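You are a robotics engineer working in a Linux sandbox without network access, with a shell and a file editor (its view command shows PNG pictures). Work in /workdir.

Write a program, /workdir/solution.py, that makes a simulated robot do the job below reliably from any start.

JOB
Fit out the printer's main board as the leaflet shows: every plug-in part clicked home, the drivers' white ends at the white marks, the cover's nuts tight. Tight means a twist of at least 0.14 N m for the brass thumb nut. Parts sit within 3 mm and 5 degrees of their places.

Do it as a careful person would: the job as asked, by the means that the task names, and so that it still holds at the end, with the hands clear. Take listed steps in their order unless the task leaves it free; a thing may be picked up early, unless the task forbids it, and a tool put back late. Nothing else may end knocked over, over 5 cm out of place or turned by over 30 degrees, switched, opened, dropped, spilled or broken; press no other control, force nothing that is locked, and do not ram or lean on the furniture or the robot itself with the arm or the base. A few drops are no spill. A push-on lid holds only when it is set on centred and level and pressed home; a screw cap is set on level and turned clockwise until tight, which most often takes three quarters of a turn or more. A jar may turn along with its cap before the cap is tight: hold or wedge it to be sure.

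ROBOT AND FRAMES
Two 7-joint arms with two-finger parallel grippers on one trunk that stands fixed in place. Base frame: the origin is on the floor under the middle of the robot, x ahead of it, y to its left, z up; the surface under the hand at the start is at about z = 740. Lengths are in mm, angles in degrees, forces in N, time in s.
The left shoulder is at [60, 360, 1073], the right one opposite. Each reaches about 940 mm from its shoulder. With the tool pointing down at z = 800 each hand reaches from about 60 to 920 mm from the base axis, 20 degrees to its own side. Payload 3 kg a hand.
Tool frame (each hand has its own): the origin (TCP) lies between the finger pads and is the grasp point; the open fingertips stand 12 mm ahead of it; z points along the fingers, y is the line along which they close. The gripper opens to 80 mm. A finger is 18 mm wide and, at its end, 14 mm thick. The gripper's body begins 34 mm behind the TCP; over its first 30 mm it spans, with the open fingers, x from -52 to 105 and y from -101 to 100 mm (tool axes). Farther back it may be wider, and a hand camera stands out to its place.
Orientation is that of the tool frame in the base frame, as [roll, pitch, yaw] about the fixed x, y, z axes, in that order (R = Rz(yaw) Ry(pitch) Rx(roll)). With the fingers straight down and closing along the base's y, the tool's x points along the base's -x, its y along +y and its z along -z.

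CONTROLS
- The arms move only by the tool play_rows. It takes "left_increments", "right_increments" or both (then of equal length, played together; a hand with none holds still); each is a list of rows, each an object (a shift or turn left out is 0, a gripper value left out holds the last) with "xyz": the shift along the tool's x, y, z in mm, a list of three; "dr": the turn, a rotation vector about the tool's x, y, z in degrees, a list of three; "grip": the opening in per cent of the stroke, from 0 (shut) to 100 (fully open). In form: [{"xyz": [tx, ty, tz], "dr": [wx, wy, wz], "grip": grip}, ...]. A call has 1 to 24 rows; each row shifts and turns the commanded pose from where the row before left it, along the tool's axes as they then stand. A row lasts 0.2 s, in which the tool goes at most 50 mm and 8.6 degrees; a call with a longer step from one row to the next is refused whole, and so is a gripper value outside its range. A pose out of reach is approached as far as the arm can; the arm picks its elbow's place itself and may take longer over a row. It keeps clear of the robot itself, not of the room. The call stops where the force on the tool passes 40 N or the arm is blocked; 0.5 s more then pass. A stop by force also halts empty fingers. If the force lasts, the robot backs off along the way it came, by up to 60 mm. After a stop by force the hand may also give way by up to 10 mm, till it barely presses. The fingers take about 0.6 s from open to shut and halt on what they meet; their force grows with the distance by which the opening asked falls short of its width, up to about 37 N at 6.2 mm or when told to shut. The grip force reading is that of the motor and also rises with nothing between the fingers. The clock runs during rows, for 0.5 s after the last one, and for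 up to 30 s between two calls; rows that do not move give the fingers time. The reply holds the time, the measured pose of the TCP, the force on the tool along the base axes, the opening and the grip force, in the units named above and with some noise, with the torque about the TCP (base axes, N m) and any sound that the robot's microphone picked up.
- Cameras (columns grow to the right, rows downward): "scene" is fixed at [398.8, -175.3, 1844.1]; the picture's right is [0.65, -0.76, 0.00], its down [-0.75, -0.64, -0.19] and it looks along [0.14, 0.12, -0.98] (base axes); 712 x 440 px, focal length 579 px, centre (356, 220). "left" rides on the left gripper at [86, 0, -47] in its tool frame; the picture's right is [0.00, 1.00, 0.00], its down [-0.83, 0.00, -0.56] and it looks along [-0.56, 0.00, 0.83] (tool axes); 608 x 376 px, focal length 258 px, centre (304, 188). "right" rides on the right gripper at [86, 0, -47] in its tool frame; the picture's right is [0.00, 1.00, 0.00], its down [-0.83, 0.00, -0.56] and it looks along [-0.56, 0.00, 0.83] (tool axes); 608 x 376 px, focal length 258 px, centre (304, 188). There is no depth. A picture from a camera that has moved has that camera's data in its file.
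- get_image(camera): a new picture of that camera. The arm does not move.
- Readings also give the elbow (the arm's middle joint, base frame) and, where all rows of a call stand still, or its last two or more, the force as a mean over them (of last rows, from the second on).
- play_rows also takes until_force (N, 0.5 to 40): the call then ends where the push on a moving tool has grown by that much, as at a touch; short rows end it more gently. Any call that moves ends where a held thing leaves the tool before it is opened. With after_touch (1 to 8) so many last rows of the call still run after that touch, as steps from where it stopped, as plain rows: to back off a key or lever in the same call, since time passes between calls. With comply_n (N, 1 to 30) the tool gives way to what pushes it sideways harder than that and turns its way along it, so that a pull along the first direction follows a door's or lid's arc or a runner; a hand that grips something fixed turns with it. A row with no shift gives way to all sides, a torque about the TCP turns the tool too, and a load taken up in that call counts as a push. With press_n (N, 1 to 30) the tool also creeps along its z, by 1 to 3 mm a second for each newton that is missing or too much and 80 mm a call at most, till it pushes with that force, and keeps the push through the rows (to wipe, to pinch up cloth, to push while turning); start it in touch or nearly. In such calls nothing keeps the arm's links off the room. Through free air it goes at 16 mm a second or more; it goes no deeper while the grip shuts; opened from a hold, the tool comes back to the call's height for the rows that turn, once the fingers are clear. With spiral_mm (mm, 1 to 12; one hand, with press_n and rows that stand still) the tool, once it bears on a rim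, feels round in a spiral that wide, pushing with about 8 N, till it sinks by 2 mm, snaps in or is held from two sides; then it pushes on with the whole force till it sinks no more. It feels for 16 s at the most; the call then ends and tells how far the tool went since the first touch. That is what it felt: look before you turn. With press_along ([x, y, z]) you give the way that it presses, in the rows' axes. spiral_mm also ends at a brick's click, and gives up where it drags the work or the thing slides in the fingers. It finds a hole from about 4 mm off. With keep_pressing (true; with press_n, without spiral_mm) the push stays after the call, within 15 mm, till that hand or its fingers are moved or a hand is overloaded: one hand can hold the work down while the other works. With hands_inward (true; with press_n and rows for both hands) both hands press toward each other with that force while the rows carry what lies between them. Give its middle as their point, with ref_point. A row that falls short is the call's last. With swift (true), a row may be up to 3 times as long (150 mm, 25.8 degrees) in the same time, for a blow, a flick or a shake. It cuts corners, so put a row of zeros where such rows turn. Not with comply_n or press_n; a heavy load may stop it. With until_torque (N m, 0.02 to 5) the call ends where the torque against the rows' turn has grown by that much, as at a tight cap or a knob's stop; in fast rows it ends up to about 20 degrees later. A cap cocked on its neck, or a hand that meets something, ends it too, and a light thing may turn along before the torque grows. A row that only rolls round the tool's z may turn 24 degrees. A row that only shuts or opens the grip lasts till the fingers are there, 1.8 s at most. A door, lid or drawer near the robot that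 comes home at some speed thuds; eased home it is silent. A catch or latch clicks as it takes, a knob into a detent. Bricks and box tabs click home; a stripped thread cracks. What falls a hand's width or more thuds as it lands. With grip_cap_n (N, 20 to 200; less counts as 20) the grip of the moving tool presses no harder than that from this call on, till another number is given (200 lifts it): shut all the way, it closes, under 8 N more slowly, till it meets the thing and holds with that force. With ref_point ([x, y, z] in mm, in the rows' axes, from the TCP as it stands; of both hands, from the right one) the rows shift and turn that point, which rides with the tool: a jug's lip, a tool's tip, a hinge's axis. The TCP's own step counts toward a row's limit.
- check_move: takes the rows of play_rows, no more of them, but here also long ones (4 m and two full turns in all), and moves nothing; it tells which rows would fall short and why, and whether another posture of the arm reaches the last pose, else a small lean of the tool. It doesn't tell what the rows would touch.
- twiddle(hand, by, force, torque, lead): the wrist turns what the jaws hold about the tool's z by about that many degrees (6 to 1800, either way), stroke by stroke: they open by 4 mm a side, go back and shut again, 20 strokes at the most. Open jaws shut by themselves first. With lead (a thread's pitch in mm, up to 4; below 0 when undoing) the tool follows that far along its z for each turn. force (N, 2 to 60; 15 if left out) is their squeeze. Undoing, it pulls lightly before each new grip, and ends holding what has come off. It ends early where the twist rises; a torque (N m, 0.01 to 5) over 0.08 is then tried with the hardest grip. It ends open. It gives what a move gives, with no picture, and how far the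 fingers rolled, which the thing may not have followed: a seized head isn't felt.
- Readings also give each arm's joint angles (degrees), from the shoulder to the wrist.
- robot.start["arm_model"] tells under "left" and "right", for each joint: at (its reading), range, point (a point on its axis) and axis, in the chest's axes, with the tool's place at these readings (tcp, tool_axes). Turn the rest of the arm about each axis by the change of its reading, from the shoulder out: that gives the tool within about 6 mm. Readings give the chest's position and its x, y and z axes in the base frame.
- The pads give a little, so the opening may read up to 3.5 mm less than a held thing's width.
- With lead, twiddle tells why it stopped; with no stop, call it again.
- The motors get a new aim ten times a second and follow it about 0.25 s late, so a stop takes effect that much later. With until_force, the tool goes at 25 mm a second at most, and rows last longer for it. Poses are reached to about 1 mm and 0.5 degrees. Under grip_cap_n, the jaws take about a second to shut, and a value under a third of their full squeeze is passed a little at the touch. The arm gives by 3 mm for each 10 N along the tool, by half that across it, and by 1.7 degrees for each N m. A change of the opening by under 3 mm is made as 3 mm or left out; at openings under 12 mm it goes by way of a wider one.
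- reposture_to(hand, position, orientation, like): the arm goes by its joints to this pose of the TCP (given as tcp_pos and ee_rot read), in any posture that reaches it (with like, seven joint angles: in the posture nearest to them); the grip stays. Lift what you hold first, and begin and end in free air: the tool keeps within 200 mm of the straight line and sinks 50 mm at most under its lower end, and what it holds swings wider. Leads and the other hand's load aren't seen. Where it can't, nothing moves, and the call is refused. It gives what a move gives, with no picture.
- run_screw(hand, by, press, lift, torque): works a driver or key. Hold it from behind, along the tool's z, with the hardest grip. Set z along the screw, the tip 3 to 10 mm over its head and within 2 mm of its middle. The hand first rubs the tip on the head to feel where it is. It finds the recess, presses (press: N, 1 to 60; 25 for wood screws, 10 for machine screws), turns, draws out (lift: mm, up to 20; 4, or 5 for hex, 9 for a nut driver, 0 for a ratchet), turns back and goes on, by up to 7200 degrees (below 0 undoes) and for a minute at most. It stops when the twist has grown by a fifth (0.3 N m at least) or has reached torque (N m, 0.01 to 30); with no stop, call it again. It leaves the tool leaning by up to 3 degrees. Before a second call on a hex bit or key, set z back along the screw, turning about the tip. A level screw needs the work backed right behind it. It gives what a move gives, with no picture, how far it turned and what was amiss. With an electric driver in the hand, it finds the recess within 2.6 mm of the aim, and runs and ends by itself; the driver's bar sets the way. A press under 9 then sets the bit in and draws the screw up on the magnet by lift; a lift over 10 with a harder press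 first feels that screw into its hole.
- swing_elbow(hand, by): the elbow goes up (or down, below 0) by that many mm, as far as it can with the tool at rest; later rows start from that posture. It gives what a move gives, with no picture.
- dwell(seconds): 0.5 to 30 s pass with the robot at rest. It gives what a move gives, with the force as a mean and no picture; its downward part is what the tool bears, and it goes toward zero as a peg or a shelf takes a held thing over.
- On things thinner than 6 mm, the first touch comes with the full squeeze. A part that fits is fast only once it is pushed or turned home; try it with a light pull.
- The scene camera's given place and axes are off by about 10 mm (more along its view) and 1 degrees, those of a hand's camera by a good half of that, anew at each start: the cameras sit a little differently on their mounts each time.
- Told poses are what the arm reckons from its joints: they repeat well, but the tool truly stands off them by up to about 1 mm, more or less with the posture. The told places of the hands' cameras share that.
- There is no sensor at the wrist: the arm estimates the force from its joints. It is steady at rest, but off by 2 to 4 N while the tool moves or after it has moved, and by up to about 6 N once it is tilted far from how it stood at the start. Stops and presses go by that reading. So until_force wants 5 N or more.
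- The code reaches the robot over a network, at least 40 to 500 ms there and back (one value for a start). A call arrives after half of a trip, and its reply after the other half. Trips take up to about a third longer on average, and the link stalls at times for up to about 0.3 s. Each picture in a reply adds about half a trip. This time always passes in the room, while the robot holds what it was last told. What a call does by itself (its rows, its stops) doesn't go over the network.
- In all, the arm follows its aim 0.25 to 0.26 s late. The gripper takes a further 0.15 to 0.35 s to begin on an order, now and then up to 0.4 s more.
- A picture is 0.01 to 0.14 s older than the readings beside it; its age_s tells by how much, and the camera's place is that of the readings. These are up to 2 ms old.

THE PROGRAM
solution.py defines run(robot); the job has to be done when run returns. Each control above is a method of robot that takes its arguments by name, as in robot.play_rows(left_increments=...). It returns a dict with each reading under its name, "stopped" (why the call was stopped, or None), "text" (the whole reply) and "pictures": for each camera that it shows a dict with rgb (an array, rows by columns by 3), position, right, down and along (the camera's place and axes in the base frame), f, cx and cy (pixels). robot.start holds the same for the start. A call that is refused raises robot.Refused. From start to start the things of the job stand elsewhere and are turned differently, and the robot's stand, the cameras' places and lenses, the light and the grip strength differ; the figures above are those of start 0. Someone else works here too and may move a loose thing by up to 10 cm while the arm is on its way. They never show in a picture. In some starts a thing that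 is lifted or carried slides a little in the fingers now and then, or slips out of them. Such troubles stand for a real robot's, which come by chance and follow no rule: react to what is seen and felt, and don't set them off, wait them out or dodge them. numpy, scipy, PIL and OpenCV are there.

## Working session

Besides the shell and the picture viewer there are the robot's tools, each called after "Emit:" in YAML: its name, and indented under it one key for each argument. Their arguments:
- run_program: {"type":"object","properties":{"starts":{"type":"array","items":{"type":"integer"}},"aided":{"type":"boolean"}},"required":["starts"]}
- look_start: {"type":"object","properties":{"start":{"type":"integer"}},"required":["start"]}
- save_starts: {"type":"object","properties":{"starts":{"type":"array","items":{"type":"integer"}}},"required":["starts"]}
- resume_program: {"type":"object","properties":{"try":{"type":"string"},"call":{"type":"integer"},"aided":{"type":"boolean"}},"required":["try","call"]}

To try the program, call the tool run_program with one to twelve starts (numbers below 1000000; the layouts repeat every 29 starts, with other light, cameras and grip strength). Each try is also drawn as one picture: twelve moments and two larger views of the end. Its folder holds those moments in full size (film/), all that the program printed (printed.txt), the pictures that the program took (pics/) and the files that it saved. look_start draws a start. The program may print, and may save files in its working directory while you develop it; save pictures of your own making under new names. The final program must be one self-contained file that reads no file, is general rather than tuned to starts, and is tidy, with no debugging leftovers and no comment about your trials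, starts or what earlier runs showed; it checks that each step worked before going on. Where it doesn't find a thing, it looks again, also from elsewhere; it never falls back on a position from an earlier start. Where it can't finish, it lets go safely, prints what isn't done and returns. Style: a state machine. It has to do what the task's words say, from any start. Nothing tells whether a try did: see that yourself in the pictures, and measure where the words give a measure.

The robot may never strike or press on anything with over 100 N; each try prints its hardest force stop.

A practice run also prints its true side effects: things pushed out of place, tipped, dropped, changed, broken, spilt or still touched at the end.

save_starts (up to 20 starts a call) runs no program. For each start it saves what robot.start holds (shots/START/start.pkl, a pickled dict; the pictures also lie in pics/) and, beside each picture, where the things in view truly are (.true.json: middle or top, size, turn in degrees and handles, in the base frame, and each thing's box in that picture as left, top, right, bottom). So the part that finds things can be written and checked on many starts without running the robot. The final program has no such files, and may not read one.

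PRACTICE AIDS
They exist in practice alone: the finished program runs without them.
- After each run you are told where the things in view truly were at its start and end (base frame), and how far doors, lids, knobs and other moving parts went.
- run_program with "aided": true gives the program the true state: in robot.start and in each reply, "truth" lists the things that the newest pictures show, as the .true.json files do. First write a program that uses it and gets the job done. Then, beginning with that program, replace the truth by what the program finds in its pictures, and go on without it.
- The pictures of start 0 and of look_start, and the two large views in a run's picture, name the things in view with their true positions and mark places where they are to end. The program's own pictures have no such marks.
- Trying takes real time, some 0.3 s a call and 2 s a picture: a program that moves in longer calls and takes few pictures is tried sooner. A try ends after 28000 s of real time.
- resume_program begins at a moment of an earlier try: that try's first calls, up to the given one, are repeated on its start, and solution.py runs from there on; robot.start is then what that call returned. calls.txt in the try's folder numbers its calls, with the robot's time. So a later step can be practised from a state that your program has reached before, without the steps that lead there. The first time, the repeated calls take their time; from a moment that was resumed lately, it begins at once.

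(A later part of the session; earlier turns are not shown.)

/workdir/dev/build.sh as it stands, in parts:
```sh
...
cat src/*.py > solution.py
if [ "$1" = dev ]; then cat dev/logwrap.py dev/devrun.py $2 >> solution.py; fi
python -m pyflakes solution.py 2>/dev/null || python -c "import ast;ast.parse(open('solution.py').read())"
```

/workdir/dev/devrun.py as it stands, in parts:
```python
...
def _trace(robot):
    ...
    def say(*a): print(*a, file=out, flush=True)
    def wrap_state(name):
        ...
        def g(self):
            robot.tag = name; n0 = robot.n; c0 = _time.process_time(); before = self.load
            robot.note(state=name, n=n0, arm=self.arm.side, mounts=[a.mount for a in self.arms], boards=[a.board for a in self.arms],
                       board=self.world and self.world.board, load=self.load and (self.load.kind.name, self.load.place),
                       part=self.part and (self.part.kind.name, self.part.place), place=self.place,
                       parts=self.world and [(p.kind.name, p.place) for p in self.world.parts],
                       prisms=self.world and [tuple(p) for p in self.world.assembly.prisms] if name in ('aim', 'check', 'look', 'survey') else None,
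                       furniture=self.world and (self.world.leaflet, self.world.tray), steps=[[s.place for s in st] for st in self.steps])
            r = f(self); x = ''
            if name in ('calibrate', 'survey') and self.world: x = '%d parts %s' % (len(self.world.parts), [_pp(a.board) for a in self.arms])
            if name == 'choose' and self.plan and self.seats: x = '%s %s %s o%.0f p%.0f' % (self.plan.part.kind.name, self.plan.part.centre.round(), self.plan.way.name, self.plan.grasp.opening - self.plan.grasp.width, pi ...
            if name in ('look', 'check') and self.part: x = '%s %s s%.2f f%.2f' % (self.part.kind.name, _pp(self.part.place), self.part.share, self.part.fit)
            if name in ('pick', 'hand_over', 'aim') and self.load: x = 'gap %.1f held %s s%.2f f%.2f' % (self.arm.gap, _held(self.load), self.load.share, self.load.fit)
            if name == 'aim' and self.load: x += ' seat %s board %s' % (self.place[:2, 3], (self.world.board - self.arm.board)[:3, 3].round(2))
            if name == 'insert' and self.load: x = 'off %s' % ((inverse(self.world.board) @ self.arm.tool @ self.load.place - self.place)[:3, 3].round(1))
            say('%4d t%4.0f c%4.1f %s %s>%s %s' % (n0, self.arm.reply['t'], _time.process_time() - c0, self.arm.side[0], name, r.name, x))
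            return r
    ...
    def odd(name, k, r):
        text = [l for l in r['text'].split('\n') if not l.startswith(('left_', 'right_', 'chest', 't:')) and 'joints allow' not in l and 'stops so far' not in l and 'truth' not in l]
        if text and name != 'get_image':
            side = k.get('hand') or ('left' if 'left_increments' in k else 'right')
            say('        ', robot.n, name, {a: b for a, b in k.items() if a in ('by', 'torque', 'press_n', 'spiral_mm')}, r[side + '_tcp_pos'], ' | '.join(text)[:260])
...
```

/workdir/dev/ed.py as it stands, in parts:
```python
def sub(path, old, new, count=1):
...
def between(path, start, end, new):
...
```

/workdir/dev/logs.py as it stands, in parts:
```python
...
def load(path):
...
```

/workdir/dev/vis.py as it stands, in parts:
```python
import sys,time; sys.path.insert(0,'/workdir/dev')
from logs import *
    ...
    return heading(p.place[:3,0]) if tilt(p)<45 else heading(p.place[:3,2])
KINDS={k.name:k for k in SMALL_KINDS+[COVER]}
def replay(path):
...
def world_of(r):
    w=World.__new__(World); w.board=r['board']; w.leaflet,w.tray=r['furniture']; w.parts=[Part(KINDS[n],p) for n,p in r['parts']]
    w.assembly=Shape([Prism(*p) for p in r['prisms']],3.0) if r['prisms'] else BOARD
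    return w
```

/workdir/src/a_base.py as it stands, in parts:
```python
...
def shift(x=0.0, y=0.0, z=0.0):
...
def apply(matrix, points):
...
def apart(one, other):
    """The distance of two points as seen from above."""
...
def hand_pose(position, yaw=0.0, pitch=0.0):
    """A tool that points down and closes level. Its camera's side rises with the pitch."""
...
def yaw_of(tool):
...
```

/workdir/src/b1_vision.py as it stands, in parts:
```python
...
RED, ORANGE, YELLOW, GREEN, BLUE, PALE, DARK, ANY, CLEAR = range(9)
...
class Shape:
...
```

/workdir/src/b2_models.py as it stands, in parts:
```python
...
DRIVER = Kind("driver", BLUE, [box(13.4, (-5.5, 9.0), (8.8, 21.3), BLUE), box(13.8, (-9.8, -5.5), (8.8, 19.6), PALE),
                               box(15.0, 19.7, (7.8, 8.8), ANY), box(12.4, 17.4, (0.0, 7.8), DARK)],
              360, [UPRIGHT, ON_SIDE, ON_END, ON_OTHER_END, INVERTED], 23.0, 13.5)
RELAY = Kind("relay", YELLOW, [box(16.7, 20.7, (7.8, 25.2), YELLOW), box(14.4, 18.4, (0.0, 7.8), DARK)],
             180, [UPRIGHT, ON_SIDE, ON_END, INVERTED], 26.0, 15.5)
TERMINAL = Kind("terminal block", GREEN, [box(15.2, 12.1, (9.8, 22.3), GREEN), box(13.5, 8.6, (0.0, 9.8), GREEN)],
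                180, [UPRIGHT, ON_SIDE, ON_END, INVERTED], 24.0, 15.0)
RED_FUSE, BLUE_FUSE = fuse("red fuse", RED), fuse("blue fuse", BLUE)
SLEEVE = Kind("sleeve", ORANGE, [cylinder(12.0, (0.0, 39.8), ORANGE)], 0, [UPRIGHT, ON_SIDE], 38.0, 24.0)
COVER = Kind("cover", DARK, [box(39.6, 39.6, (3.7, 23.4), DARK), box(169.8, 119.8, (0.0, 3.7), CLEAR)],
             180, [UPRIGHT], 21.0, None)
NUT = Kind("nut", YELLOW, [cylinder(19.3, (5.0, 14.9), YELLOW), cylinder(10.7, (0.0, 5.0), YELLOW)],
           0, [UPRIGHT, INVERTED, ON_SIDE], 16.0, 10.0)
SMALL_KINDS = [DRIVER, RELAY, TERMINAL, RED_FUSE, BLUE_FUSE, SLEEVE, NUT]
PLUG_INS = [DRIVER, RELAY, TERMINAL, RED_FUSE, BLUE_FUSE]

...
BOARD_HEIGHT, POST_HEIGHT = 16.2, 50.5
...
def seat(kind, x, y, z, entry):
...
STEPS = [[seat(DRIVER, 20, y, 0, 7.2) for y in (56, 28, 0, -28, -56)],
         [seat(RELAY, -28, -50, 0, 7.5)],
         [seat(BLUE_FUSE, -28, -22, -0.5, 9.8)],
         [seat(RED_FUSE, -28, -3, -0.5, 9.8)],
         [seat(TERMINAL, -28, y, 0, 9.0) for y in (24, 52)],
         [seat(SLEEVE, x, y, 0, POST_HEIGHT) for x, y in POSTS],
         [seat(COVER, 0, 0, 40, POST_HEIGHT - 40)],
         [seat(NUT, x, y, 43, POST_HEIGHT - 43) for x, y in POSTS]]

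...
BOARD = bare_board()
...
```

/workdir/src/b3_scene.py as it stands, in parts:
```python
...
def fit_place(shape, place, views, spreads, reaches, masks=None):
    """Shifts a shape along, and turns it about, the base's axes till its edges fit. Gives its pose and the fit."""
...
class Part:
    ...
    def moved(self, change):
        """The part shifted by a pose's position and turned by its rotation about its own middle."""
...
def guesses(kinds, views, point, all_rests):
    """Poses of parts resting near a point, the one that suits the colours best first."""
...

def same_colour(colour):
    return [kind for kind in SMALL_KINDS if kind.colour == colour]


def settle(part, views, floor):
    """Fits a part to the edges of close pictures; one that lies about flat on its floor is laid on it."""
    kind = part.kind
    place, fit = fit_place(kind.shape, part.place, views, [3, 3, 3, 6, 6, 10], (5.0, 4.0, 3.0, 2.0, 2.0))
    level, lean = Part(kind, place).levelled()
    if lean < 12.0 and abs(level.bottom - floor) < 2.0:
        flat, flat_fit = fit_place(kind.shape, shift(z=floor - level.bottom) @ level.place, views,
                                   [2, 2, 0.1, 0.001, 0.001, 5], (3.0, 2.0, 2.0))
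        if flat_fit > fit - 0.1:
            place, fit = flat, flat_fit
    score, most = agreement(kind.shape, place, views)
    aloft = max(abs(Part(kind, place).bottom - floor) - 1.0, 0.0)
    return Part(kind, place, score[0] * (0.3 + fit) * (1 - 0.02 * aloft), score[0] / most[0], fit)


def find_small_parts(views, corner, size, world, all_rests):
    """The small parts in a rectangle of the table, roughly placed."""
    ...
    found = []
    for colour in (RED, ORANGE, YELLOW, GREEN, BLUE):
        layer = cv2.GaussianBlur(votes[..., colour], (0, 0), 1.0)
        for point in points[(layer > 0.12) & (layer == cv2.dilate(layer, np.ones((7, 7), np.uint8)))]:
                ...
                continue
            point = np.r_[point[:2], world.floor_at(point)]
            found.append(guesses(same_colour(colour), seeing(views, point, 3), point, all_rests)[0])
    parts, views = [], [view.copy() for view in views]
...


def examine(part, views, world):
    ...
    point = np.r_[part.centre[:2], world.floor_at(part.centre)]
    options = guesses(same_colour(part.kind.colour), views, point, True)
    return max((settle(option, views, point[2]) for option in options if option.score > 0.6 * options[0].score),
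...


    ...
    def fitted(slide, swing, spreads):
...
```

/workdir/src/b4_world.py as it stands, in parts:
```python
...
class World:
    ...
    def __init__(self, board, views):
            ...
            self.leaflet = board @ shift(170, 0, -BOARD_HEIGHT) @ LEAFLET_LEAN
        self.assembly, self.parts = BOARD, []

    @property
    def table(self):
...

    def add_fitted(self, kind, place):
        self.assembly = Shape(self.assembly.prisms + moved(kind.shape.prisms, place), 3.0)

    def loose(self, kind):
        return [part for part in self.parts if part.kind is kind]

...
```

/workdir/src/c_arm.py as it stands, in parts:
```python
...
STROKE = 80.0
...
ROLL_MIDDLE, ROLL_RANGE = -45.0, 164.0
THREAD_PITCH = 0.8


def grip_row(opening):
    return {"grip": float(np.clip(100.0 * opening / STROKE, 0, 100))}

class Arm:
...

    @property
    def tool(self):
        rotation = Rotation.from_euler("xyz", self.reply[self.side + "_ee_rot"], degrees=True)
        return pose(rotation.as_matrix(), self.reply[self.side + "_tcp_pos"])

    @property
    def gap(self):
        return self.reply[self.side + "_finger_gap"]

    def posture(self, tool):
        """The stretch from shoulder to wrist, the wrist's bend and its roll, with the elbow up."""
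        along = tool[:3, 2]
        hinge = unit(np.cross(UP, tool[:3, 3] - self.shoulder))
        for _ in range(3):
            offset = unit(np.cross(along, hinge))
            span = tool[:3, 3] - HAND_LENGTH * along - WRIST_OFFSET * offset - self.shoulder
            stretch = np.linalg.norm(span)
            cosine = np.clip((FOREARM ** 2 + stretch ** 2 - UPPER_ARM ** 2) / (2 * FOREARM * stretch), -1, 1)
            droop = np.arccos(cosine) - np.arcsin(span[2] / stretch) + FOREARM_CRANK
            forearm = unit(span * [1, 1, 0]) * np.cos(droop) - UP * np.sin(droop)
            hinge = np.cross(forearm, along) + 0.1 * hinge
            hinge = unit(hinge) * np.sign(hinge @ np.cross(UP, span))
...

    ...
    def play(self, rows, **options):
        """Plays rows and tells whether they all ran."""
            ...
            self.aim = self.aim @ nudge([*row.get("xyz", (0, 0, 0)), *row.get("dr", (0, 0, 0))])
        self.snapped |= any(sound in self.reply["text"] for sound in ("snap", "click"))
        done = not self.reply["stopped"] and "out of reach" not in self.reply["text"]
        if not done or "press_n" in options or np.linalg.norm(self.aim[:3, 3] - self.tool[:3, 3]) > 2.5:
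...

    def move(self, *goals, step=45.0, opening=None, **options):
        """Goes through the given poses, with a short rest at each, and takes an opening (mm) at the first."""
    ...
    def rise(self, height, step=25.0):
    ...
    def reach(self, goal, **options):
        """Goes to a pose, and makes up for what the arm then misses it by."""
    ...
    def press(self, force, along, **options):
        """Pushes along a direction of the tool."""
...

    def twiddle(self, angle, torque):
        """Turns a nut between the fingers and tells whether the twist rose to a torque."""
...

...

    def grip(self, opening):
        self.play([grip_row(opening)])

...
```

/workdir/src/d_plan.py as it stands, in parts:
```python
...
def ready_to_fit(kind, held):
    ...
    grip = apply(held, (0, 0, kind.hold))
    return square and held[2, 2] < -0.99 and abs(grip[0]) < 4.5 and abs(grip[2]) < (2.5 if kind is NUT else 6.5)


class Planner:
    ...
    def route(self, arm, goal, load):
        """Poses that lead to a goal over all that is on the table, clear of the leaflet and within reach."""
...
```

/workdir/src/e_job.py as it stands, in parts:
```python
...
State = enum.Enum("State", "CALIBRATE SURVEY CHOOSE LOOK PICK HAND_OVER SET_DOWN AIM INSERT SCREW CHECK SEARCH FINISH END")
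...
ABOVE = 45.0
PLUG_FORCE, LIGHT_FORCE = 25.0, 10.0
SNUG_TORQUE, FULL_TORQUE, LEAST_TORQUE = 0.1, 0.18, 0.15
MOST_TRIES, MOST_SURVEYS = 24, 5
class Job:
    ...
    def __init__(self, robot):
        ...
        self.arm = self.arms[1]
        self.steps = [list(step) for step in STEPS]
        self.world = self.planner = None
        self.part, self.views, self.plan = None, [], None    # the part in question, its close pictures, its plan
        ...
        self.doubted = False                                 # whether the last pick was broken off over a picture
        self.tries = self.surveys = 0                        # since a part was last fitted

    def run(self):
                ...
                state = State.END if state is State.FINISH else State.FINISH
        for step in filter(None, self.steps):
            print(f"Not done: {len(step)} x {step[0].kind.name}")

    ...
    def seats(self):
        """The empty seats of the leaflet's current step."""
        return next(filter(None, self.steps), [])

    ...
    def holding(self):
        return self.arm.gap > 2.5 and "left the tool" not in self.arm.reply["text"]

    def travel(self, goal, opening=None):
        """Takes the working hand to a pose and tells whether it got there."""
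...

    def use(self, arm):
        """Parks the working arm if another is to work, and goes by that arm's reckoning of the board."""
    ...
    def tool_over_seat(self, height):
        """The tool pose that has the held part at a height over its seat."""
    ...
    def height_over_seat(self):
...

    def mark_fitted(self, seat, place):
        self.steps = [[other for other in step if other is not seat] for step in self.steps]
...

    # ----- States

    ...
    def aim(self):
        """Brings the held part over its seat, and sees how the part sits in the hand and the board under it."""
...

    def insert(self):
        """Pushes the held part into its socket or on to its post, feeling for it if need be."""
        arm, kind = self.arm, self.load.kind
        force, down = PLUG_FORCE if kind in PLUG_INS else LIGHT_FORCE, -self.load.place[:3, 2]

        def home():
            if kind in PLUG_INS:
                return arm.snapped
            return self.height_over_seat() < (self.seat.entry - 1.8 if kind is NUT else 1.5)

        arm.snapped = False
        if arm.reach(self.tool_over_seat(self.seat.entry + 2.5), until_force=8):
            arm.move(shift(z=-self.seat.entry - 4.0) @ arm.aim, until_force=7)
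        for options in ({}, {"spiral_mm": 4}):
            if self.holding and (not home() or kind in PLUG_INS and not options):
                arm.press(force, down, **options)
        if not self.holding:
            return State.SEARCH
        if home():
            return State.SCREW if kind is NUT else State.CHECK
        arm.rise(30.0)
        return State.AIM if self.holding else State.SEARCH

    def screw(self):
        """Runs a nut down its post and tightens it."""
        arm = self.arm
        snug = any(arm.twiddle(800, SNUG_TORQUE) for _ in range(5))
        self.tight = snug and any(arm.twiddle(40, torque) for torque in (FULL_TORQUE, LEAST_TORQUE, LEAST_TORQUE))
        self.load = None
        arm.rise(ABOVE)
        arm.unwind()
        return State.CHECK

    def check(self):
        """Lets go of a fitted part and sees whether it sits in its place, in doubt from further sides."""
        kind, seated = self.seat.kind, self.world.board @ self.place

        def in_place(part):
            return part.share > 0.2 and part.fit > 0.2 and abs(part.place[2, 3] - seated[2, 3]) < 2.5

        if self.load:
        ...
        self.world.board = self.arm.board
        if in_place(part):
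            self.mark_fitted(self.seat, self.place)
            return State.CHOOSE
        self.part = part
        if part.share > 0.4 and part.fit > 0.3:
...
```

```bash
cd /workdir; cat dev/ed.py; cat > tmp/e1.py <<'E'
import sys; sys.path.insert(0,'/workdir/dev')
from ed import *
A,J,W,S,M='src/c_arm.py','src/e_job.py','src/b4_world.py','src/b3_scene.py','src/b2_models.py'
sub(A,'''THREAD_PITCH = 0.8
''','''THREAD_PITCH = 0.8
# From the shoulder, ahead, outward and up: where the upper arm stands upright, and where the hand rests.
UPRIGHT_AT, REST_AT = (460.0, 110.0, -120.0), (560.0, 140.0, -120.0)
REST_JOINTS = [-15.0, 15.0, 0.0, 120.0, 0.0, 45.0, -15.0]
''')
sub(A,'''    def posture(self, tool):''','''    @property
    def joints(self):
        return np.array(self.reply[self.side + "_joint angles"])

    @property
    def wound_up(self):
        """Whether the shoulder has turned far from its plain posture."""
        return abs(self.joints[2]) > 65.0

    @property
    def cramped(self):
        """Whether a joint is at or near its stop."""
        return abs(self.joints[[0, 2, 4]]).max() > 145.0 or self.said("out of reach")

    def said(self, words):
        return words in self.reply["text"]

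    def from_shoulder(self, offset):
        return hand_pose(self.shoulder + np.multiply(offset, (1.0, self.outward, 1.0)))

    def posture(self, tool):''')
sub(A,'''        self.snapped |= any(sound in self.reply["text"] for sound in ("snap", "click"))
        done = not self.reply["stopped"] and "out of reach" not in self.reply["text"]''','''        self.snapped |= self.said("snap") or self.said("click")
        done = not self.reply["stopped"] and not self.said("out of reach")''')
between(A,'    def twiddle(self','    def grip(self','''    def twiddle(self, angle, squeeze, torque):
        """Turns a nut between the fingers and tells whether the twist rose to a torque."""
        self.reply = self.robot.twiddle(hand=self.side, by=angle, force=squeeze, torque=torque, lead=THREAD_PITCH)
        self.aim = self.tool
        return self.said("rose to the torque")

    def unwind(self):
        """Rolls the wrist away from its stop."""
        roll = self.joints[6] - ROLL_MIDDLE
        count = int(max(0.0, abs(roll) - 100.0) / 20.0)
        if count:
            self.play([{"dr": [0.0, 0.0, float(20.0 * self.outward * np.sign(roll))]}] * count)

    def straighten(self):
        """From where the upper arm can stand upright: raises the elbow and goes to rest in the plain posture."""
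        rest = self.from_shoulder(REST_AT)
        try:
            self.reply = self.robot.swing_elbow(hand=self.side, by=300)
            self.reply = self.robot.reposture_to(hand=self.side, position=rest[:3, 3].tolist(),
                                                 orientation=[180.0, 0.0, 180.0], like=REST_JOINTS)
        except self.robot.Refused:
            self.move(rest)
        self.aim = self.tool

''')
between(J,'    def travel(self','    def use(self','''    def follow_route(self, goal, opening):
        way = self.planner.route(self.arm, goal, self.load) if self.planner else [goal]
        return self.arm.move(*way, opening=opening)

    def travel(self, goal, opening=None):
        """Takes the working hand to a pose and tells whether it got there. An ill-placed arm is straightened."""
        if self.arm.wound_up and not self.load and apart(self.arm.aim[:3, 3], goal[:3, 3]) > 150:
            self.park()
        arrived = self.follow_route(goal, opening)
        if self.arm.cramped and not self.arm.reply["stopped"]:
            self.park()
            arrived = self.follow_route(goal, opening)
        return arrived

    def park(self):
        if self.follow_route(self.arm.from_shoulder(UPRIGHT_AT), None if self.load else STROKE) or self.arm.cramped:
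            self.arm.straighten()

''')
sub(J,'''self.arm.gap > 2.5 and "left the tool" not in self.arm.reply["text"]''','''self.arm.gap > 2.5 and not self.arm.said("left the tool")''')
between(J,'    def insert(self','    def check(self','''    def insert(self):
        """Pushes the held part into its socket or on to its post, feeling for it if need be."""
        arm, kind = self.arm, self.load.kind
        force, down = PLUG_FORCE if kind in PLUG_INS else LIGHT_FORCE, -self.load.place[:3, 2]

        def home():
            if kind is NUT:
                return arm.said("held from two sides")
            return arm.snapped if kind in PLUG_INS else self.height_over_seat() < 4.0

        arm.snapped = False
        if arm.reach(self.tool_over_seat(self.seat.entry + 3.5), until_force=8):
            arm.move(shift(z=-self.seat.entry - 6.0) @ arm.aim, until_force=7)
        if self.holding and (kind in PLUG_INS or kind is not NUT and not home()):
            arm.press(force, down)
        if self.holding and not home():
            arm.press(force, down, spiral_mm=4)
        if self.holding and not home() and arm.move(shift(z=30.0) @ arm.tool, until_force=20):
            return State.AIM if self.holding else State.SEARCH
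        return State.SEARCH if not self.holding else State.SCREW if kind is NUT else State.CHECK

    def screw(self):
        """Runs a nut down its post with a light grip and tightens it with the hardest."""
        arm, over_post = self.arm, apply(self.world.board @ self.place, (0, 0, NUT.hold + 1.0))

        def twist(angle, squeeze, torque):
            rose = arm.twiddle(angle, squeeze, torque)
            arm.reach(hand_pose(over_post, yaw_of(arm.tool)))
            return rose

        self.load = None
        for _ in range(4):
            if twist(800, LIGHT_SQUEEZE, SNUG_TORQUE):
                break
        self.tight = any(twist(300, HARD_SQUEEZE, torque) for torque in FINAL_TORQUES)
        arm.rise(ABOVE)
        arm.unwind()
        return State.CHECK

''')
sub(J,'SNUG_TORQUE, FULL_TORQUE, LEAST_TORQUE = 0.1, 0.18, 0.15','LIGHT_SQUEEZE, HARD_SQUEEZE = 15.0, 60.0\nSNUG_TORQUE, FINAL_TORQUES = 0.1, (0.2, 0.2, 0.18, 0.16, 0.15)')
sub(J,'''        self.tries = self.surveys = 0                        # since''','''        self.tight = False                                   # whether the last nut took its torque
        self.tries = self.surveys = 0                        # since''')
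sub(J,'''        if in_place(part):
            self.mark_fitted''','''        if in_place(part):
            if kind is NUT and not self.tight:
                print("Not done: a nut is on its post, but not known to be tight")
            self.mark_fitted''')
# the world knows which kinds can still lie about
sub(J,'''        self.steps = [list(step) for step in STEPS]
''','')
sub(J,'''        for step in filter(None, self.steps):''','''        for step in filter(None, self.world.steps if self.world else STEPS):''')
sub(J,'return next(filter(None, self.steps), [])','return next(filter(None, self.world.steps), [])')
between(J,'    def mark_fitted(self','    # ----- States','')
sub(J,'''            self.mark_fitted(self.seat, self.place)
''','''            self.world.add_fitted(self.seat, self.place)
            self.tries = self.surveys = 0
''')
sub(W,'''        self.assembly, self.parts = BOARD, []
''','''        self.assembly, self.parts = BOARD, []
        self.steps = STEPS      # the empty seats, step by step
''')
between(W,'    def add_fitted(self','    def loose(self','''    def add_fitted(self, seat, place):
        self.assembly = Shape(self.assembly.prisms + moved(seat.kind.shape.prisms, place), 3.0)
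        self.steps = [[other for other in step if other is not seat] for step in self.steps]

    def kinds_of(self, colour):
        """The kinds of small part of a colour that are still to be fitted."""
        return [step[0].kind for step in self.steps if step and step[0].kind.colour == colour]

''')
between(S,'def same_colour','def settle','')
sub(S,'''    for colour in (RED, ORANGE, YELLOW, GREEN, BLUE):
''','''    for colour in filter(world.kinds_of, (RED, ORANGE, YELLOW, GREEN, BLUE)):
''')
sub(S,'guesses(same_colour(colour),','guesses(world.kinds_of(colour),')
sub(S,'guesses(same_colour(part.kind.colour),','guesses(world.kinds_of(part.kind.colour),')
sub(S,'''    if lean < 12.0 and abs(level.bottom - floor) < 2.0:
        flat, flat_fit = fit_place(kind.shape, shift(z=floor - level.bottom) @ level.place, views,
                                   [2, 2, 0.1, 0.001, 0.001, 5], (3.0, 2.0, 2.0))
        if flat_fit > fit - 0.1:
            place, fit = flat, flat_fit
''','''    for drop, leeway in ((floor - level.bottom, 0.1), (0.0, 1.0)) if lean < 12.0 and abs(level.bottom - floor) < 4.0 else ():
        flat, flat_fit = fit_place(kind.shape, shift(z=drop) @ level.place, views, [2, 2, leeway, 0.001, 0.001, 5],
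                                   (3.0, 2.0, 2.0))
        if flat_fit > fit - 0.12:
            place, fit = flat, flat_fit
            break
''')
sub(M,'seat(NUT, x, y, 43, POST_HEIGHT - 43)','seat(NUT, x, y, 43.7, POST_HEIGHT - 43.7)')
sub(M,'SMALL_KINDS = [DRIVER, RELAY, TERMINAL, RED_FUSE, BLUE_FUSE, SLEEVE, NUT]\n','')
sub('src/d_plan.py','abs(grip[0]) < 4.5 and abs(grip[2]) < (2.5 if kind is NUT else 6.5)','(abs(grip[::2]) < ((2.5, 3.0) if kind is NUT else (4.5, 6.5))).all()')
sub('dev/vis.py','KINDS={k.name:k for k in SMALL_KINDS+[COVER]}','KINDS={st[0].kind.name:st[0].kind for st in STEPS}')
sub('dev/vis.py',"    return w","    w.steps=[[s for s in st if any(np.allclose(s.place,p) for p in left)] for st,left in zip(STEPS,r['steps'] or [[s.place for s in st] for st in STEPS])]\n    return w")
sub('dev/devrun.py','steps=[[s.place for s in st] for st in self.steps])','steps=self.world and [[s.place for s in st] for st in self.world.steps])')
sub('dev/devrun.py',"if name in ('aim', 'check', 'look', 'survey') else None","if name in ('aim', 'check', 'look', 'survey', 'choose') else None")
sub('dev/devrun.py',"            if name == 'insert' and","            if name == 'screw': x = 'tight %s' % self.tight\n            if name == 'insert' and")
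sub('dev/devrun.py',"if text and name != 'get_image':","if text and name not in ('get_image', 'swing_elbow'):")
sub('dev/devrun.py',"say('%4d t%4.0f c%4.1f %s %s>%s %s' % (n0, self.arm.reply['t'], _time.process_time() - c0, self.arm.side[0], name, r.name, x))","say('%4d t%4.0f c%4.1f %s%4.0f %s>%s %s' % (n0, self.arm.reply['t'], _time.process_time() - c0, self.arm.side[0], self.arm.joints[2], name, r.name, x))")
E
python tmp/e1.py && dev/build.sh dev; grep -n "self.steps\|SMALL_KINDS\|same_colour" src/*.py
```

```text
def sub(path, old, new, count=1):
    path='/workdir/'+path; s=open(path).read(); assert s.count(old)>=1, (path, old); open(path,'w').write(s.replace(old,new,count))
def between(path, start, end, new):
    path='/workdir/'+path; s=open(path).read(); a=s.index(start); b=s.index(end,a+1) if end else len(s); open(path,'w').write(s[:a]+new+s[b:])
src/b4_world.py:16:        self.steps = STEPS      # the empty seats, step by step
src/b4_world.py:24:        self.steps = [[other for other in step if other is not seat] for step in self.steps]
src/b4_world.py:28:        return [step[0].kind for step in self.steps if step and step[0].kind.colour == colour]
```

```bash
cd /workdir; python dev/calls.py 017_start0 333 337 | cut -c1-200
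```

```text
333 r 2 [-0.  0. 13.]  {'until_force': 7} t 592.2 [602.4, -95.4, 787.4] [-179.9, -0.1, -90.0] F [-0.1, -1.6, 2.3] g 11.4  stopped in row 2 (right hand): the force on the tool changed by as much as was
334 r 6 [0 0 0]  {'press_n': 25.0} t 594.0 [602.5, -95.5, 787.3] [-179.9, 0.1, -89.9] F [-6.7, -7.4, 24.9] g 11.4  
335 r 6 [0 0 0]  {'press_n': 25.0, 'spiral_mm': 4} t 596.5 [602.0, -96.2, 780.1] [-178.7, -0.2, -90.7] F [0.4, -0.9, 3.9] g 11.4  the right tool went since the first touch: [-0.8, -0.4, -7.5] | heard:
-- check
336 r 1 [0 0 0] [19]  t 597.7 [601.9, -96.2, 780.0] [-178.7, -0.2, -90.7] F [0.6, -0.3, 0.6] g 19.5  
337 r 3 [  0.2  -0.5 -45. ]   t 599.0 [601.4, -95.8, 824.4] [-178.4, -0.3, -90.5] F [0.9, -0.1, 1.9] g 19.5  
```

Emit:
run_program:
  starts: [4,5,6,7,8,9,10,11,12,13]
  aided: true

```text
start 4: the program ran to its end; ended at 1870 s after 629 calls; force stops 0; side effects: none; picture: runs/023_start4/film.png
truly, at the start (base frame, mm): spacer sleeve middle [539.0, 184.0, 760.0], turned 14.0 degrees; spacer sleeve middle [469.0, 363.0, 760.0], turned -173.0 degrees; spacer sleeve middle [604.0, 358.0, 760.0], turned 26.0 degrees; spacer sleeve middle [783.0, 409.0, 760.0], turned 5.0 degrees; fan cover middle [700.0, -298.0, 752.0], turned -102.0 degrees; motor driver middle [616.0, 259.0, 751.0], turned -118.0 degrees; motor driver middle [523.0, 321.0, 751.0], turned -84.0 degrees; motor driver middle [510.0, 267.0, 751.0], turned 110.0 degrees; motor driver middle [537.0, 120.0, 751.0], turned 117.0 degrees; motor driver middle [570.0, 233.0, 751.0], turned -95.0 degrees; terminal block middle [581.0, 14.0, 751.0], turned 155.0 degrees; terminal block middle [428.0, -266.0, 751.0], turned 32.0 degrees; red fuse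 middle [786.0, -2.0, 743.0], turned -13.0 degrees; blue fuse middle [886.0, 341.0, 743.0], turned -128.0 degrees; yellow relay middle [772.0, -110.0, 753.0], turned -34.0 degrees; brass thumb nut middle [689.0, 353.0, 748.0], turned 172.0 degrees
truly, at the end (base frame, mm): spacer sleeve middle [629.0, 105.0, 776.0], turned -165.0 degrees; spacer sleeve middle [730.0, 105.0, 776.0], turned -119.0 degrees; spacer sleeve middle [631.0, -45.0, 776.0], turned -91.0 degrees; spacer sleeve middle [730.0, -45.0, 776.0], turned -61.0 degrees; fan cover middle [681.0, 31.0, 808.0], turned -90.0 degrees; motor driver middle [700.0, 30.0, 767.0], turned -90.0 degrees; motor driver middle [700.0, 86.0, 767.0], turned -90.0 degrees; motor driver middle [700.0, -26.0, 767.0], turned -90.0 degrees; motor driver middle [700.0, 2.0, 767.0], turned -90.0 degrees; motor driver middle [700.0, 58.0, 767.0], turned -90.0 degrees; terminal block middle [652.0, 54.0, 768.0], turned 89.0 degrees; red fuse middle [652.0, 27.0, 766.0], turned 90.0 degrees; blue fuse middle [652.0, 8.0, 765.0], turned -91.0 degrees; yellow relay middle [652.0, -20.0, 769.0], turned 89.0 degrees; brass thumb nut middle [630.0, -45.0, 808.0], turned 35.0 degrees; brass thumb nut middle [730.0, 105.0, 808.0], turned 36.0 degrees
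real 1445 cpu 69 calls 629

start 5: the program ran to its end; ended at 1767 s after 674 calls; force stops 0; side effects: none; picture: runs/023_start5/film.png
truly, at the start (base frame, mm): spacer sleeve middle [677.0, 191.0, 760.0], turned -141.0 degrees; spacer sleeve middle [863.0, 263.0, 760.0], turned -160.0 degrees; spacer sleeve middle [749.0, 352.0, 760.0], turned 41.0 degrees; spacer sleeve middle [543.0, -70.0, 760.0], turned -99.0 degrees; fan cover middle [626.0, -342.0, 752.0], turned -135.0 degrees; motor driver middle [459.0, 292.0, 751.0], turned 8.0 degrees; motor driver middle [420.0, 109.0, 751.0], turned -139.0 degrees; motor driver middle [493.0, 152.0, 751.0], turned -94.0 degrees; motor driver middle [469.0, 28.0, 751.0], turned -75.0 degrees; motor driver middle [538.0, 116.0, 751.0], turned 25.0 degrees; terminal block middle [784.0, -70.0, 751.0], turned -141.0 degrees; terminal block middle [847.0, -130.0, 751.0], turned 150.0 degrees; red fuse middle [781.0, 46.0, 743.0], turned -114.0 degrees; blue fuse middle [641.0, 312.0, 743.0], turned -128.0 degrees; yellow relay middle [572.0, -109.0, 753.0], turned 65.0 degrees; brass thumb nut middle [795.0, 320.0, 748.0], turned -2.0 degrees
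truly, at the end (base frame, mm): spacer sleeve middle [630.0, 6.0, 776.0], turned 29.0 degrees; spacer sleeve middle [630.0, -145.0, 776.0], turned 28.0 degrees; spacer sleeve middle [730.0, 5.0, 776.0], turned 98.0 degrees; spacer sleeve middle [731.0, -145.0, 776.0], turned -148.0 degrees; fan cover middle [681.0, -70.0, 808.0], turned -90.0 degrees; motor driver middle [700.0, -14.0, 767.0], turned -91.0 degrees; motor driver middle [700.0, -42.0, 767.0], turned -90.0 degrees; motor driver middle [700.0, -70.0, 767.0], turned -90.0 degrees; terminal block middle [652.0, -46.0, 768.0], turned -90.0 degrees; terminal block middle [652.0, -18.0, 768.0], turned -90.0 degrees; red fuse middle [652.0, -73.0, 765.0], turned -90.0 degrees; blue fuse middle [652.0, -92.0, 766.0], turned -90.0 degrees; yellow relay middle [652.0, -120.0, 769.0], turned 90.0 degrees; brass thumb nut middle [630.0, 5.0, 808.0], turned 72.0 degrees; brass thumb nut middle [730.0, 5.0, 808.0], turned 134.0 degrees; brass thumb nut middle [630.0, -145.0, 808.0], turned -176.0 degrees
real 1516 cpu 125 calls 674

start 6: the program ran to its end; ended at 1023 s after 517 calls; force stops 0; side effects: none; picture: runs/023_start6/film.png
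truly, at the start (base frame, mm): spacer sleeve middle [732.0, 224.0, 760.0], turned -92.0 degrees; spacer sleeve middle [547.0, 2.0, 760.0], turned -41.0 degrees; spacer sleeve middle [769.0, 85.0, 766.0], turned -132.0 degrees; spacer sleeve middle [905.0, 98.0, 760.0], turned 176.0 degrees; fan cover middle [690.0, -520.0, 752.0], turned 53.0 degrees; motor driver middle [444.0, 49.0, 751.0], turned 126.0 degrees; motor driver middle [619.0, 149.0, 751.0], turned -56.0 degrees; motor driver middle [516.0, 73.0, 751.0], turned -112.0 degrees; motor driver middle [565.0, 51.0, 751.0], turned -49.0 degrees; motor driver middle [508.0, -223.0, 751.0], turned -121.0 degrees; terminal block middle [522.0, -170.0, 751.0], turned 76.0 degrees; terminal block middle [549.0, -258.0, 751.0], turned -25.0 degrees; red fuse middle [480.0, 127.0, 743.0], turned 173.0 degrees; blue fuse middle [468.0, -162.0, 743.0], turned 60.0 degrees; yellow relay middle [446.0, -337.0, 753.0], turned -85.0 degrees; brass thumb nut middle [624.0, 190.0, 748.0], turned -90.0 degrees
truly, at the end (base frame, mm): spacer sleeve middle [732.0, 224.0, 760.0], turned -92.0 degrees; spacer sleeve middle [547.0, 2.0, 760.0], turned -41.0 degrees; spacer sleeve middle [769.0, 85.0, 766.0], turned -132.0 degrees; spacer sleeve middle [905.0, 98.0, 760.0], turned 176.0 degrees; fan cover middle [690.0, -520.0, 752.0], turned 53.0 degrees; motor driver middle [650.0, -226.0, 767.0], turned -90.0 degrees; motor driver middle [650.0, -198.0, 767.0], turned -90.0 degrees; motor driver middle [650.0, -114.0, 767.0], turned -90.0 degrees; motor driver middle [650.0, -142.0, 767.0], turned -90.0 degrees; motor driver middle [650.0, -170.0, 767.0], turned -90.0 degrees; terminal block middle [602.0, -146.0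, 768.0], turned 91.0 degrees; terminal block middle [465.0, -20.0, 751.0], turned -100.0 degrees; red fuse middle [602.0, -173.0, 765.0], turned -90.0 degrees; blue fuse middle [602.0, -192.0, 765.0], turned 90.0 degrees; yellow relay middle [602.0, -220.0, 769.0], turned -90.0 degrees; brass thumb nut middle [624.0, 190.0, 748.0], turned -90.0 degrees
Not done: 2 x terminal block
Not done: 4 x sleeve
Not done: 1 x cover
Not done: 4 x nut
real 813 cpu 64 calls 517

start 7: the program ran to its end; ended at 1870 s after 703 calls; force stops 0; side effects: none; picture: runs/023_start7/film.png
truly, at the start (base frame, mm): spacer sleeve middle [852.0, 144.0, 760.0], turned -73.0 degrees; spacer sleeve middle [672.0, -13.0, 746.0], turned 95.0 degrees; spacer sleeve middle [426.0, 152.0, 760.0], turned -151.0 degrees; spacer sleeve middle [737.0, -33.0, 760.0], turned 85.0 degrees; fan cover middle [704.0, -285.0, 752.0], turned -150.0 degrees; motor driver middle [500.0, 138.0, 751.0], turned 91.0 degrees; motor driver middle [541.0, 192.0, 751.0], turned 2.0 degrees; motor driver middle [383.0, 94.0, 751.0], turned 25.0 degrees; motor driver middle [448.0, -36.0, 751.0], turned 103.0 degrees; motor driver middle [491.0, -52.0, 751.0], turned -63.0 degrees; terminal block middle [604.0, -460.0, 751.0], turned -111.0 degrees; terminal block middle [641.0, -432.0, 751.0], turned 40.0 degrees; red fuse middle [810.0, 192.0, 743.0], turned 105.0 degrees; blue fuse middle [761.0, -104.0, 743.0], turned -117.0 degrees; yellow relay middle [485.0, -213.0, 753.0], turned -59.0 degrees; brass thumb nut middle [685.0, 264.0, 748.0], turned 106.0 degrees
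truly, at the end (base frame, mm): spacer sleeve middle [580.0, -195.0, 776.0], turned 101.0 degrees; spacer sleeve middle [680.0, -45.0, 776.0], turned 43.0 degrees; spacer sleeve middle [581.0, -45.0, 776.0], turned 151.0 degrees; spacer sleeve middle [680.0, -195.0, 776.0], turned -21.0 degrees; fan cover middle [631.0, -119.0, 808.0], turned 90.0 degrees; motor driver middle [650.0, -120.0, 767.0], turned -90.0 degrees; motor driver middle [650.0, -92.0, 767.0], turned -90.0 degrees; motor driver middle [650.0, -64.0, 767.0], turned -90.0 degrees; motor driver middle [650.0, -176.0, 767.0], turned -90.0 degrees; terminal block middle [602.0, -96.0, 768.0], turned -90.0 degrees; terminal block middle [602.0, -68.0, 768.0], turned 90.0 degrees; red fuse middle [602.0, -123.0, 765.0], turned 90.0 degrees; blue fuse middle [602.0, -142.0, 765.0], turned -90.0 degrees; yellow relay middle [602.0, -170.0, 769.0], turned -90.0 degrees; brass thumb nut middle [680.0, -195.0, 808.0], turned 13.0 degrees; brass thumb nut middle [580.0, -195.0, 808.0], turned -72.0 degrees
real 1579 cpu 97 calls 703

start 8: the program ran to its end; ended at 1870 s after 597 calls; force stops 1, the hardest at 40 N; side effects: none; picture: runs/023_start8/film.png
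truly, at the start (base frame, mm): spacer sleeve middle [808.0, -12.0, 760.0], turned 45.0 degrees; spacer sleeve middle [485.0, -41.0, 760.0], turned 116.0 degrees; spacer sleeve middle [734.0, 12.0, 760.0], turned -1.0 degrees; spacer sleeve middle [745.0, -40.0, 760.0], turned -88.0 degrees; fan cover middle [703.0, -340.0, 752.0], turned 130.0 degrees; motor driver middle [422.0, 297.0, 751.0], turned -170.0 degrees; motor driver middle [581.0, 262.0, 751.0], turned -18.0 degrees; motor driver middle [513.0, 292.0, 751.0], turned 45.0 degrees; motor driver middle [583.0, 115.0, 751.0], turned 125.0 degrees; motor driver middle [444.0, 13.0, 751.0], turned -175.0 degrees; terminal block middle [611.0, -200.0, 751.0], turned 39.0 degrees; terminal block middle [521.0, -254.0, 751.0], turned -68.0 degrees; red fuse middle [581.0, 166.0, 743.0], turned -42.0 degrees; blue fuse middle [712.0, -151.0, 743.0], turned -89.0 degrees; yellow relay middle [517.0, -198.0, 753.0], turned -54.0 degrees; brass thumb nut middle [607.0, 331.0, 748.0], turned -39.0 degrees
truly, at the end (base frame, mm): spacer sleeve middle [580.0, 56.0, 776.0], turned 169.0 degrees; spacer sleeve middle [680.0, -95.0, 776.0], turned 75.0 degrees; spacer sleeve middle [680.0, 55.0, 776.0], turned 127.0 degrees; spacer sleeve middle [580.0, -94.0, 776.0], turned 0.0 degrees; fan cover middle [630.0, -19.0, 808.0], turned 90.0 degrees; motor driver middle [650.0, 36.0, 767.0], turned -90.0 degrees; motor driver middle [650.0, -48.0, 767.0], turned -91.0 degrees; motor driver middle [650.0, 8.0, 767.0], turned -90.0 degrees; motor driver middle [650.0, -76.0, 767.0], turned -90.0 degrees; motor driver middle [650.0, -20.0, 767.0], turned -90.0 degrees; terminal block middle [602.0, 32.0, 768.0],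 turned 90.0 degrees; terminal block middle [602.0, 4.0, 768.0], turned -90.0 degrees; red fuse middle [602.0, -22.0, 765.0], turned -90.0 degrees; yellow relay middle [602.0, -70.0, 769.0], turned -90.0 degrees; brass thumb nut middle [580.0, 55.0, 808.0], turned 106.0 degrees; brass thumb nut middle [680.0, 55.0, 808.0], turned -39.0 degrees
real 1470 cpu 73 calls 597

start 9: the program ran to its end; ended at 1827 s after 577 calls; force stops 0; side effects: none; picture: runs/023_start9/film.png
truly, at the start (base frame, mm): spacer sleeve middle [821.0, 228.0, 760.0], turned -58.0 degrees; spacer sleeve middle [838.0, 263.0, 760.0], turned 176.0 degrees; spacer sleeve middle [744.0, 359.0, 760.0], turned -155.0 degrees; spacer sleeve middle [485.0, 26.0, 760.0], turned 5.0 degrees; fan cover middle [650.0, -316.0, 752.0], turned -38.0 degrees; motor driver middle [422.0, 276.0, 751.0], turned -29.0 degrees; motor driver middle [614.0, 249.0, 751.0], turned -110.0 degrees; motor driver middle [502.0, 257.0, 751.0], turned -98.0 degrees; motor driver middle [510.0, 177.0, 751.0], turned 88.0 degrees; motor driver middle [526.0, 16.0, 751.0], turned 84.0 degrees; terminal block middle [677.0, -175.0, 751.0], turned -57.0 degrees; terminal block middle [749.0, -112.0, 751.0], turned -114.0 degrees; red fuse middle [750.0, 50.0, 743.0], turned -39.0 degrees; blue fuse middle [536.0, 212.0, 743.0], turned 22.0 degrees; yellow relay middle [559.0, -144.0, 753.0], turned -96.0 degrees; brass thumb nut middle [592.0, 318.0, 748.0], turned -56.0 degrees
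truly, at the end (base frame, mm): spacer sleeve middle [680.0, -94.0, 776.0], turned -119.0 degrees; spacer sleeve middle [580.0, -95.0, 776.0], turned 139.0 degrees; spacer sleeve middle [580.0, 55.0, 776.0], turned 16.0 degrees; spacer sleeve middle [680.0, 56.0, 776.0], turned 57.0 degrees; fan cover middle [630.0, -19.0, 808.0], turned -90.0 degrees; motor driver middle [650.0, 36.0, 767.0], turned -90.0 degrees; motor driver middle [650.0, -20.0, 767.0], turned -90.0 degrees; motor driver middle [650.0, 8.0, 767.0], turned -90.0 degrees; motor driver middle [650.0, -48.0, 767.0], turned -90.0 degrees; motor driver middle [650.0, -76.0, 767.0], turned -91.0 degrees; terminal block middle [602.0, 4.0, 768.0], turned -90.0 degrees; red fuse middle [602.0, -22.0, 765.0], turned -90.0 degrees; blue fuse middle [602.0, -42.0, 765.0], turned -90.0 degrees; yellow relay middle [602.0, -70.0, 769.0], turned -90.0 degrees; brass thumb nut middle [580.0, 55.0, 808.0], turned 90.0 degrees; brass thumb nut middle [580.0, -95.0, 808.0], turned -144.0 degrees
real 1525 cpu 72 calls 577

start 10: the program ran to its end; ended at 1799 s after 627 calls; force stops 0; side effects: none; picture: runs/023_start10/film.png
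truly, at the start (base frame, mm): spacer sleeve middle [625.0, 342.0, 760.0], turned 147.0 degrees; spacer sleeve middle [529.0, 317.0, 760.0], turned -125.0 degrees; spacer sleeve middle [773.0, -168.0, 760.0], turned 23.0 degrees; spacer sleeve middle [640.0, 63.0, 760.0], turned 62.0 degrees; fan cover middle [695.0, -369.0, 752.0], turned -38.0 degrees; motor driver middle [382.0, 181.0, 751.0], turned 75.0 degrees; motor driver middle [545.0, 225.0, 751.0], turned 150.0 degrees; motor driver middle [445.0, 103.0, 751.0], turned 157.0 degrees; motor driver middle [444.0, 33.0, 751.0], turned -42.0 degrees; motor driver middle [444.0, -16.0, 751.0], turned 108.0 degrees; terminal block middle [562.0, -386.0, 751.0], turned -126.0 degrees; terminal block middle [415.0, -386.0, 751.0], turned -134.0 degrees; red fuse middle [479.0, 228.0, 743.0], turned 10.0 degrees; blue fuse middle [740.0, -197.0, 743.0], turned -87.0 degrees; yellow relay middle [480.0, -441.0, 753.0], turned -99.0 degrees; brass thumb nut middle [625.0, 205.0, 748.0], turned -27.0 degrees
truly, at the end (base frame, mm): spacer sleeve middle [680.0, -45.0, 776.0], turned -170.0 degrees; spacer sleeve middle [580.0, -45.0, 776.0], turned 37.0 degrees; spacer sleeve middle [680.0, -195.0, 776.0], turned -21.0 degrees; spacer sleeve middle [581.0, -195.0, 776.0], turned -60.0 degrees; fan cover middle [630.0, -120.0, 808.0], turned -90.0 degrees; motor driver middle [650.0, -176.0, 767.0], turned -90.0 degrees; motor driver middle [650.0, -120.0, 767.0], turned -90.0 degrees; motor driver middle [650.0, -148.0, 767.0], turned -88.0 degrees; terminal block middle [602.0, -68.0, 768.0], turned -90.0 degrees; terminal block middle [602.0, -96.0, 768.0], turned -90.0 degrees; red fuse middle [602.0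, -122.0, 766.0], turned -90.0 degrees; blue fuse middle [602.0, -142.0, 765.0], turned -90.0 degrees; yellow relay middle [602.0, -170.0, 769.0], turned -89.0 degrees; brass thumb nut middle [680.0, -45.0, 808.0], turned -1.0 degrees; brass thumb nut middle [580.0, -45.0, 808.0], turned -72.0 degrees; brass thumb nut middle [580.0, -195.0, 808.0], turned 50.0 degrees
real 1407 cpu 74 calls 627

start 11: the program ran to its end; ended at 1796 s after 666 calls; force stops 0; side effects: none; picture: runs/023_start11/film.png
truly, at the start (base frame, mm): spacer sleeve middle [863.0, 153.0, 760.0], turned 33.0 degrees; spacer sleeve middle [550.0, -169.0, 760.0], turned -71.0 degrees; spacer sleeve middle [476.0, -180.0, 760.0], turned 117.0 degrees; spacer sleeve middle [780.0, -51.0, 760.0], turned 167.0 degrees; fan cover middle [788.0, -442.0, 752.0], turned -177.0 degrees; motor driver middle [714.0, 248.0, 751.0], turned -113.0 degrees; motor driver middle [621.0, 196.0, 751.0], turned -19.0 degrees; motor driver middle [628.0, 147.0, 751.0], turned -177.0 degrees; motor driver middle [445.0, 43.0, 751.0], turned 16.0 degrees; motor driver middle [480.0, -134.0, 751.0], turned 46.0 degrees; terminal block middle [555.0, -399.0, 751.0], turned -163.0 degrees; terminal block middle [572.0, -355.0, 751.0], turned -109.0 degrees; red fuse middle [774.0, -98.0, 743.0], turned -37.0 degrees; blue fuse middle [526.0, -82.0, 743.0], turned 129.0 degrees; yellow relay middle [661.0, -467.0, 753.0], turned 116.0 degrees; brass thumb nut middle [592.0, 143.0, 748.0], turned -179.0 degrees
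truly, at the end (base frame, mm): spacer sleeve middle [730.0, -94.0, 776.0], turned 84.0 degrees; spacer sleeve middle [630.0, -245.0, 776.0], turned 110.0 degrees; spacer sleeve middle [730.0, -245.0, 776.0], turned -32.0 degrees; spacer sleeve middle [630.0, -95.0, 776.0], turned -82.0 degrees; fan cover middle [680.0, -170.0, 808.0], turned -90.0 degrees; motor driver middle [700.0, -114.0, 767.0], turned -90.0 degrees; motor driver middle [700.0, -142.0, 767.0], turned -89.0 degrees; motor driver middle [700.0, -170.0, 767.0], turned -90.0 degrees; motor driver middle [700.0, -198.0, 767.0], turned -89.0 degrees; motor driver middle [700.0, -226.0, 767.0], turned -89.0 degrees; terminal block middle [652.0, -118.0, 768.0], turned -90.0 degrees; terminal block middle [652.0, -146.0, 768.0], turned -90.0 degrees; red fuse middle [652.0, -173.0, 765.0], turned -90.0 degrees; blue fuse middle [652.0, -192.0, 766.0], turned -90.0 degrees; yellow relay middle [652.0, -220.0, 769.0], turned 91.0 degrees; brass thumb nut middle [630.0, -95.0, 808.0], turned -57.0 degrees
real 1445 cpu 72 calls 666

start 12: the program ran to its end; ended at 1764 s after 594 calls; force stops 0; side effects: none; picture: runs/023_start12/film.png
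truly, at the start (base frame, mm): spacer sleeve middle [830.0, 247.0, 760.0], turned -110.0 degrees; spacer sleeve middle [777.0, 362.0, 760.0], turned -72.0 degrees; spacer sleeve middle [682.0, 107.0, 760.0], turned 57.0 degrees; spacer sleeve middle [413.0, 213.0, 760.0], turned -99.0 degrees; fan cover middle [687.0, -214.0, 752.0], turned 33.0 degrees; motor driver middle [500.0, 273.0, 751.0], turned -37.0 degrees; motor driver middle [551.0, 241.0, 751.0], turned 116.0 degrees; motor driver middle [392.0, 168.0, 751.0], turned 145.0 degrees; motor driver middle [500.0, 162.0, 751.0], turned -107.0 degrees; motor driver middle [544.0, -52.0, 751.0], turned -9.0 degrees; terminal block middle [544.0, -4.0, 751.0], turned -31.0 degrees; terminal block middle [505.0, 62.0, 751.0], turned -75.0 degrees; red fuse middle [467.0, 53.0, 743.0], turned 168.0 degrees; blue fuse middle [637.0, 347.0, 743.0], turned -129.0 degrees; yellow relay middle [653.0, -367.0, 753.0], turned 82.0 degrees; brass thumb nut middle [589.0, 328.0, 748.0], turned 137.0 degrees
truly, at the end (base frame, mm): spacer sleeve middle [680.0, -95.0, 776.0], turned -85.0 degrees; spacer sleeve middle [580.0, -95.0, 776.0], turned 132.0 degrees; fan cover middle [630.0, -19.0, 808.0], turned 90.0 degrees; motor driver middle [650.0, 36.0, 767.0], turned -90.0 degrees; motor driver middle [650.0, -48.0, 767.0], turned -91.0 degrees; motor driver middle [650.0, -20.0, 767.0], turned -90.0 degrees; motor driver middle [650.0, 8.0, 767.0], turned -90.0 degrees; motor driver middle [650.0, -76.0, 767.0], turned -90.0 degrees; terminal block middle [602.0, 32.0, 768.0], turned 91.0 degrees; terminal block middle [602.0, 4.0, 768.0], turned -90.0 degrees; yellow relay middle [603.0, -70.0, 769.0], turned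 89.0 degrees; brass thumb nut middle [680.0, 55.0, 808.0], turned 151.0 degrees; brass thumb nut middle [580.0, 55.0, 808.0], turned 74.0 degrees; brass thumb nut middle [680.0, -95.0, 808.0], turned 167.0 degrees; brass thumb nut middle [580.0, -95.0, 808.0], turned -46.0 degrees; clamp knob middle [605.0, -634.0, 843.0], turned -90.0 degrees
real 1378 cpu 75 calls 594

start 13: the program ran to its end; ended at 1883 s after 612 calls; force stops 0; side effects: none; picture: runs/023_start13/film.png
truly, at the start (base frame, mm): spacer sleeve middle [733.0, 34.0, 760.0], turned 3.0 degrees; spacer sleeve middle [456.0, 246.0, 760.0], turned 139.0 degrees; spacer sleeve middle [834.0, 364.0, 760.0], turned -56.0 degrees; spacer sleeve middle [592.0, 197.0, 760.0], turned -85.0 degrees; fan cover middle [602.0, -232.0, 752.0], turned 176.0 degrees; motor driver middle [597.0, 425.0, 751.0], turned 61.0 degrees; motor driver middle [396.0, 194.0, 751.0], turned -147.0 degrees; motor driver middle [495.0, 280.0, 751.0], turned -125.0 degrees; motor driver middle [511.0, 90.0, 751.0], turned -45.0 degrees; motor driver middle [422.0, 59.0, 751.0], turned 169.0 degrees; terminal block middle [555.0, -122.0, 751.0], turned 71.0 degrees; terminal block middle [491.0, -52.0, 751.0], turned 103.0 degrees; red fuse middle [462.0, 68.0, 743.0], turned -27.0 degrees; blue fuse middle [710.0, -35.0, 747.0], turned 180.0 degrees; yellow relay middle [467.0, -135.0, 753.0], turned -152.0 degrees; brass thumb nut middle [672.0, 338.0, 748.0], turned 157.0 degrees
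truly, at the end (base frame, mm): spacer sleeve middle [580.0, -95.0, 776.0], turned -77.0 degrees; spacer sleeve middle [680.0, 55.0, 776.0], turned -44.0 degrees; spacer sleeve middle [679.0, -95.0, 776.0], turned -140.0 degrees; spacer sleeve middle [580.0, 56.0, 776.0], turned 77.0 degrees; fan cover middle [630.0, -19.0, 808.0], turned 90.0 degrees; motor driver middle [650.0, -48.0, 767.0], turned -90.0 degrees; motor driver middle [650.0, -76.0, 767.0], turned -91.0 degrees; motor driver middle [650.0, 36.0, 767.0], turned -90.0 degrees; motor driver middle [650.0, -20.0, 767.0], turned -90.0 degrees; motor driver middle [650.0, 8.0, 767.0], turned -90.0 degrees; terminal block middle [602.0, 32.0, 768.0], turned 90.0 degrees; terminal block middle [602.0, 4.0, 768.0], turned 89.0 degrees; red fuse middle [602.0, -23.0, 765.0], turned -90.0 degrees; blue fuse middle [602.0, -42.0, 765.0], turned -90.0 degrees; yellow relay middle [602.0, -70.0, 769.0], turned -90.0 degrees; brass thumb nut middle [580.0, -95.0, 808.0], turned 10.0 degrees
real 1679 cpu 78 calls 612
```

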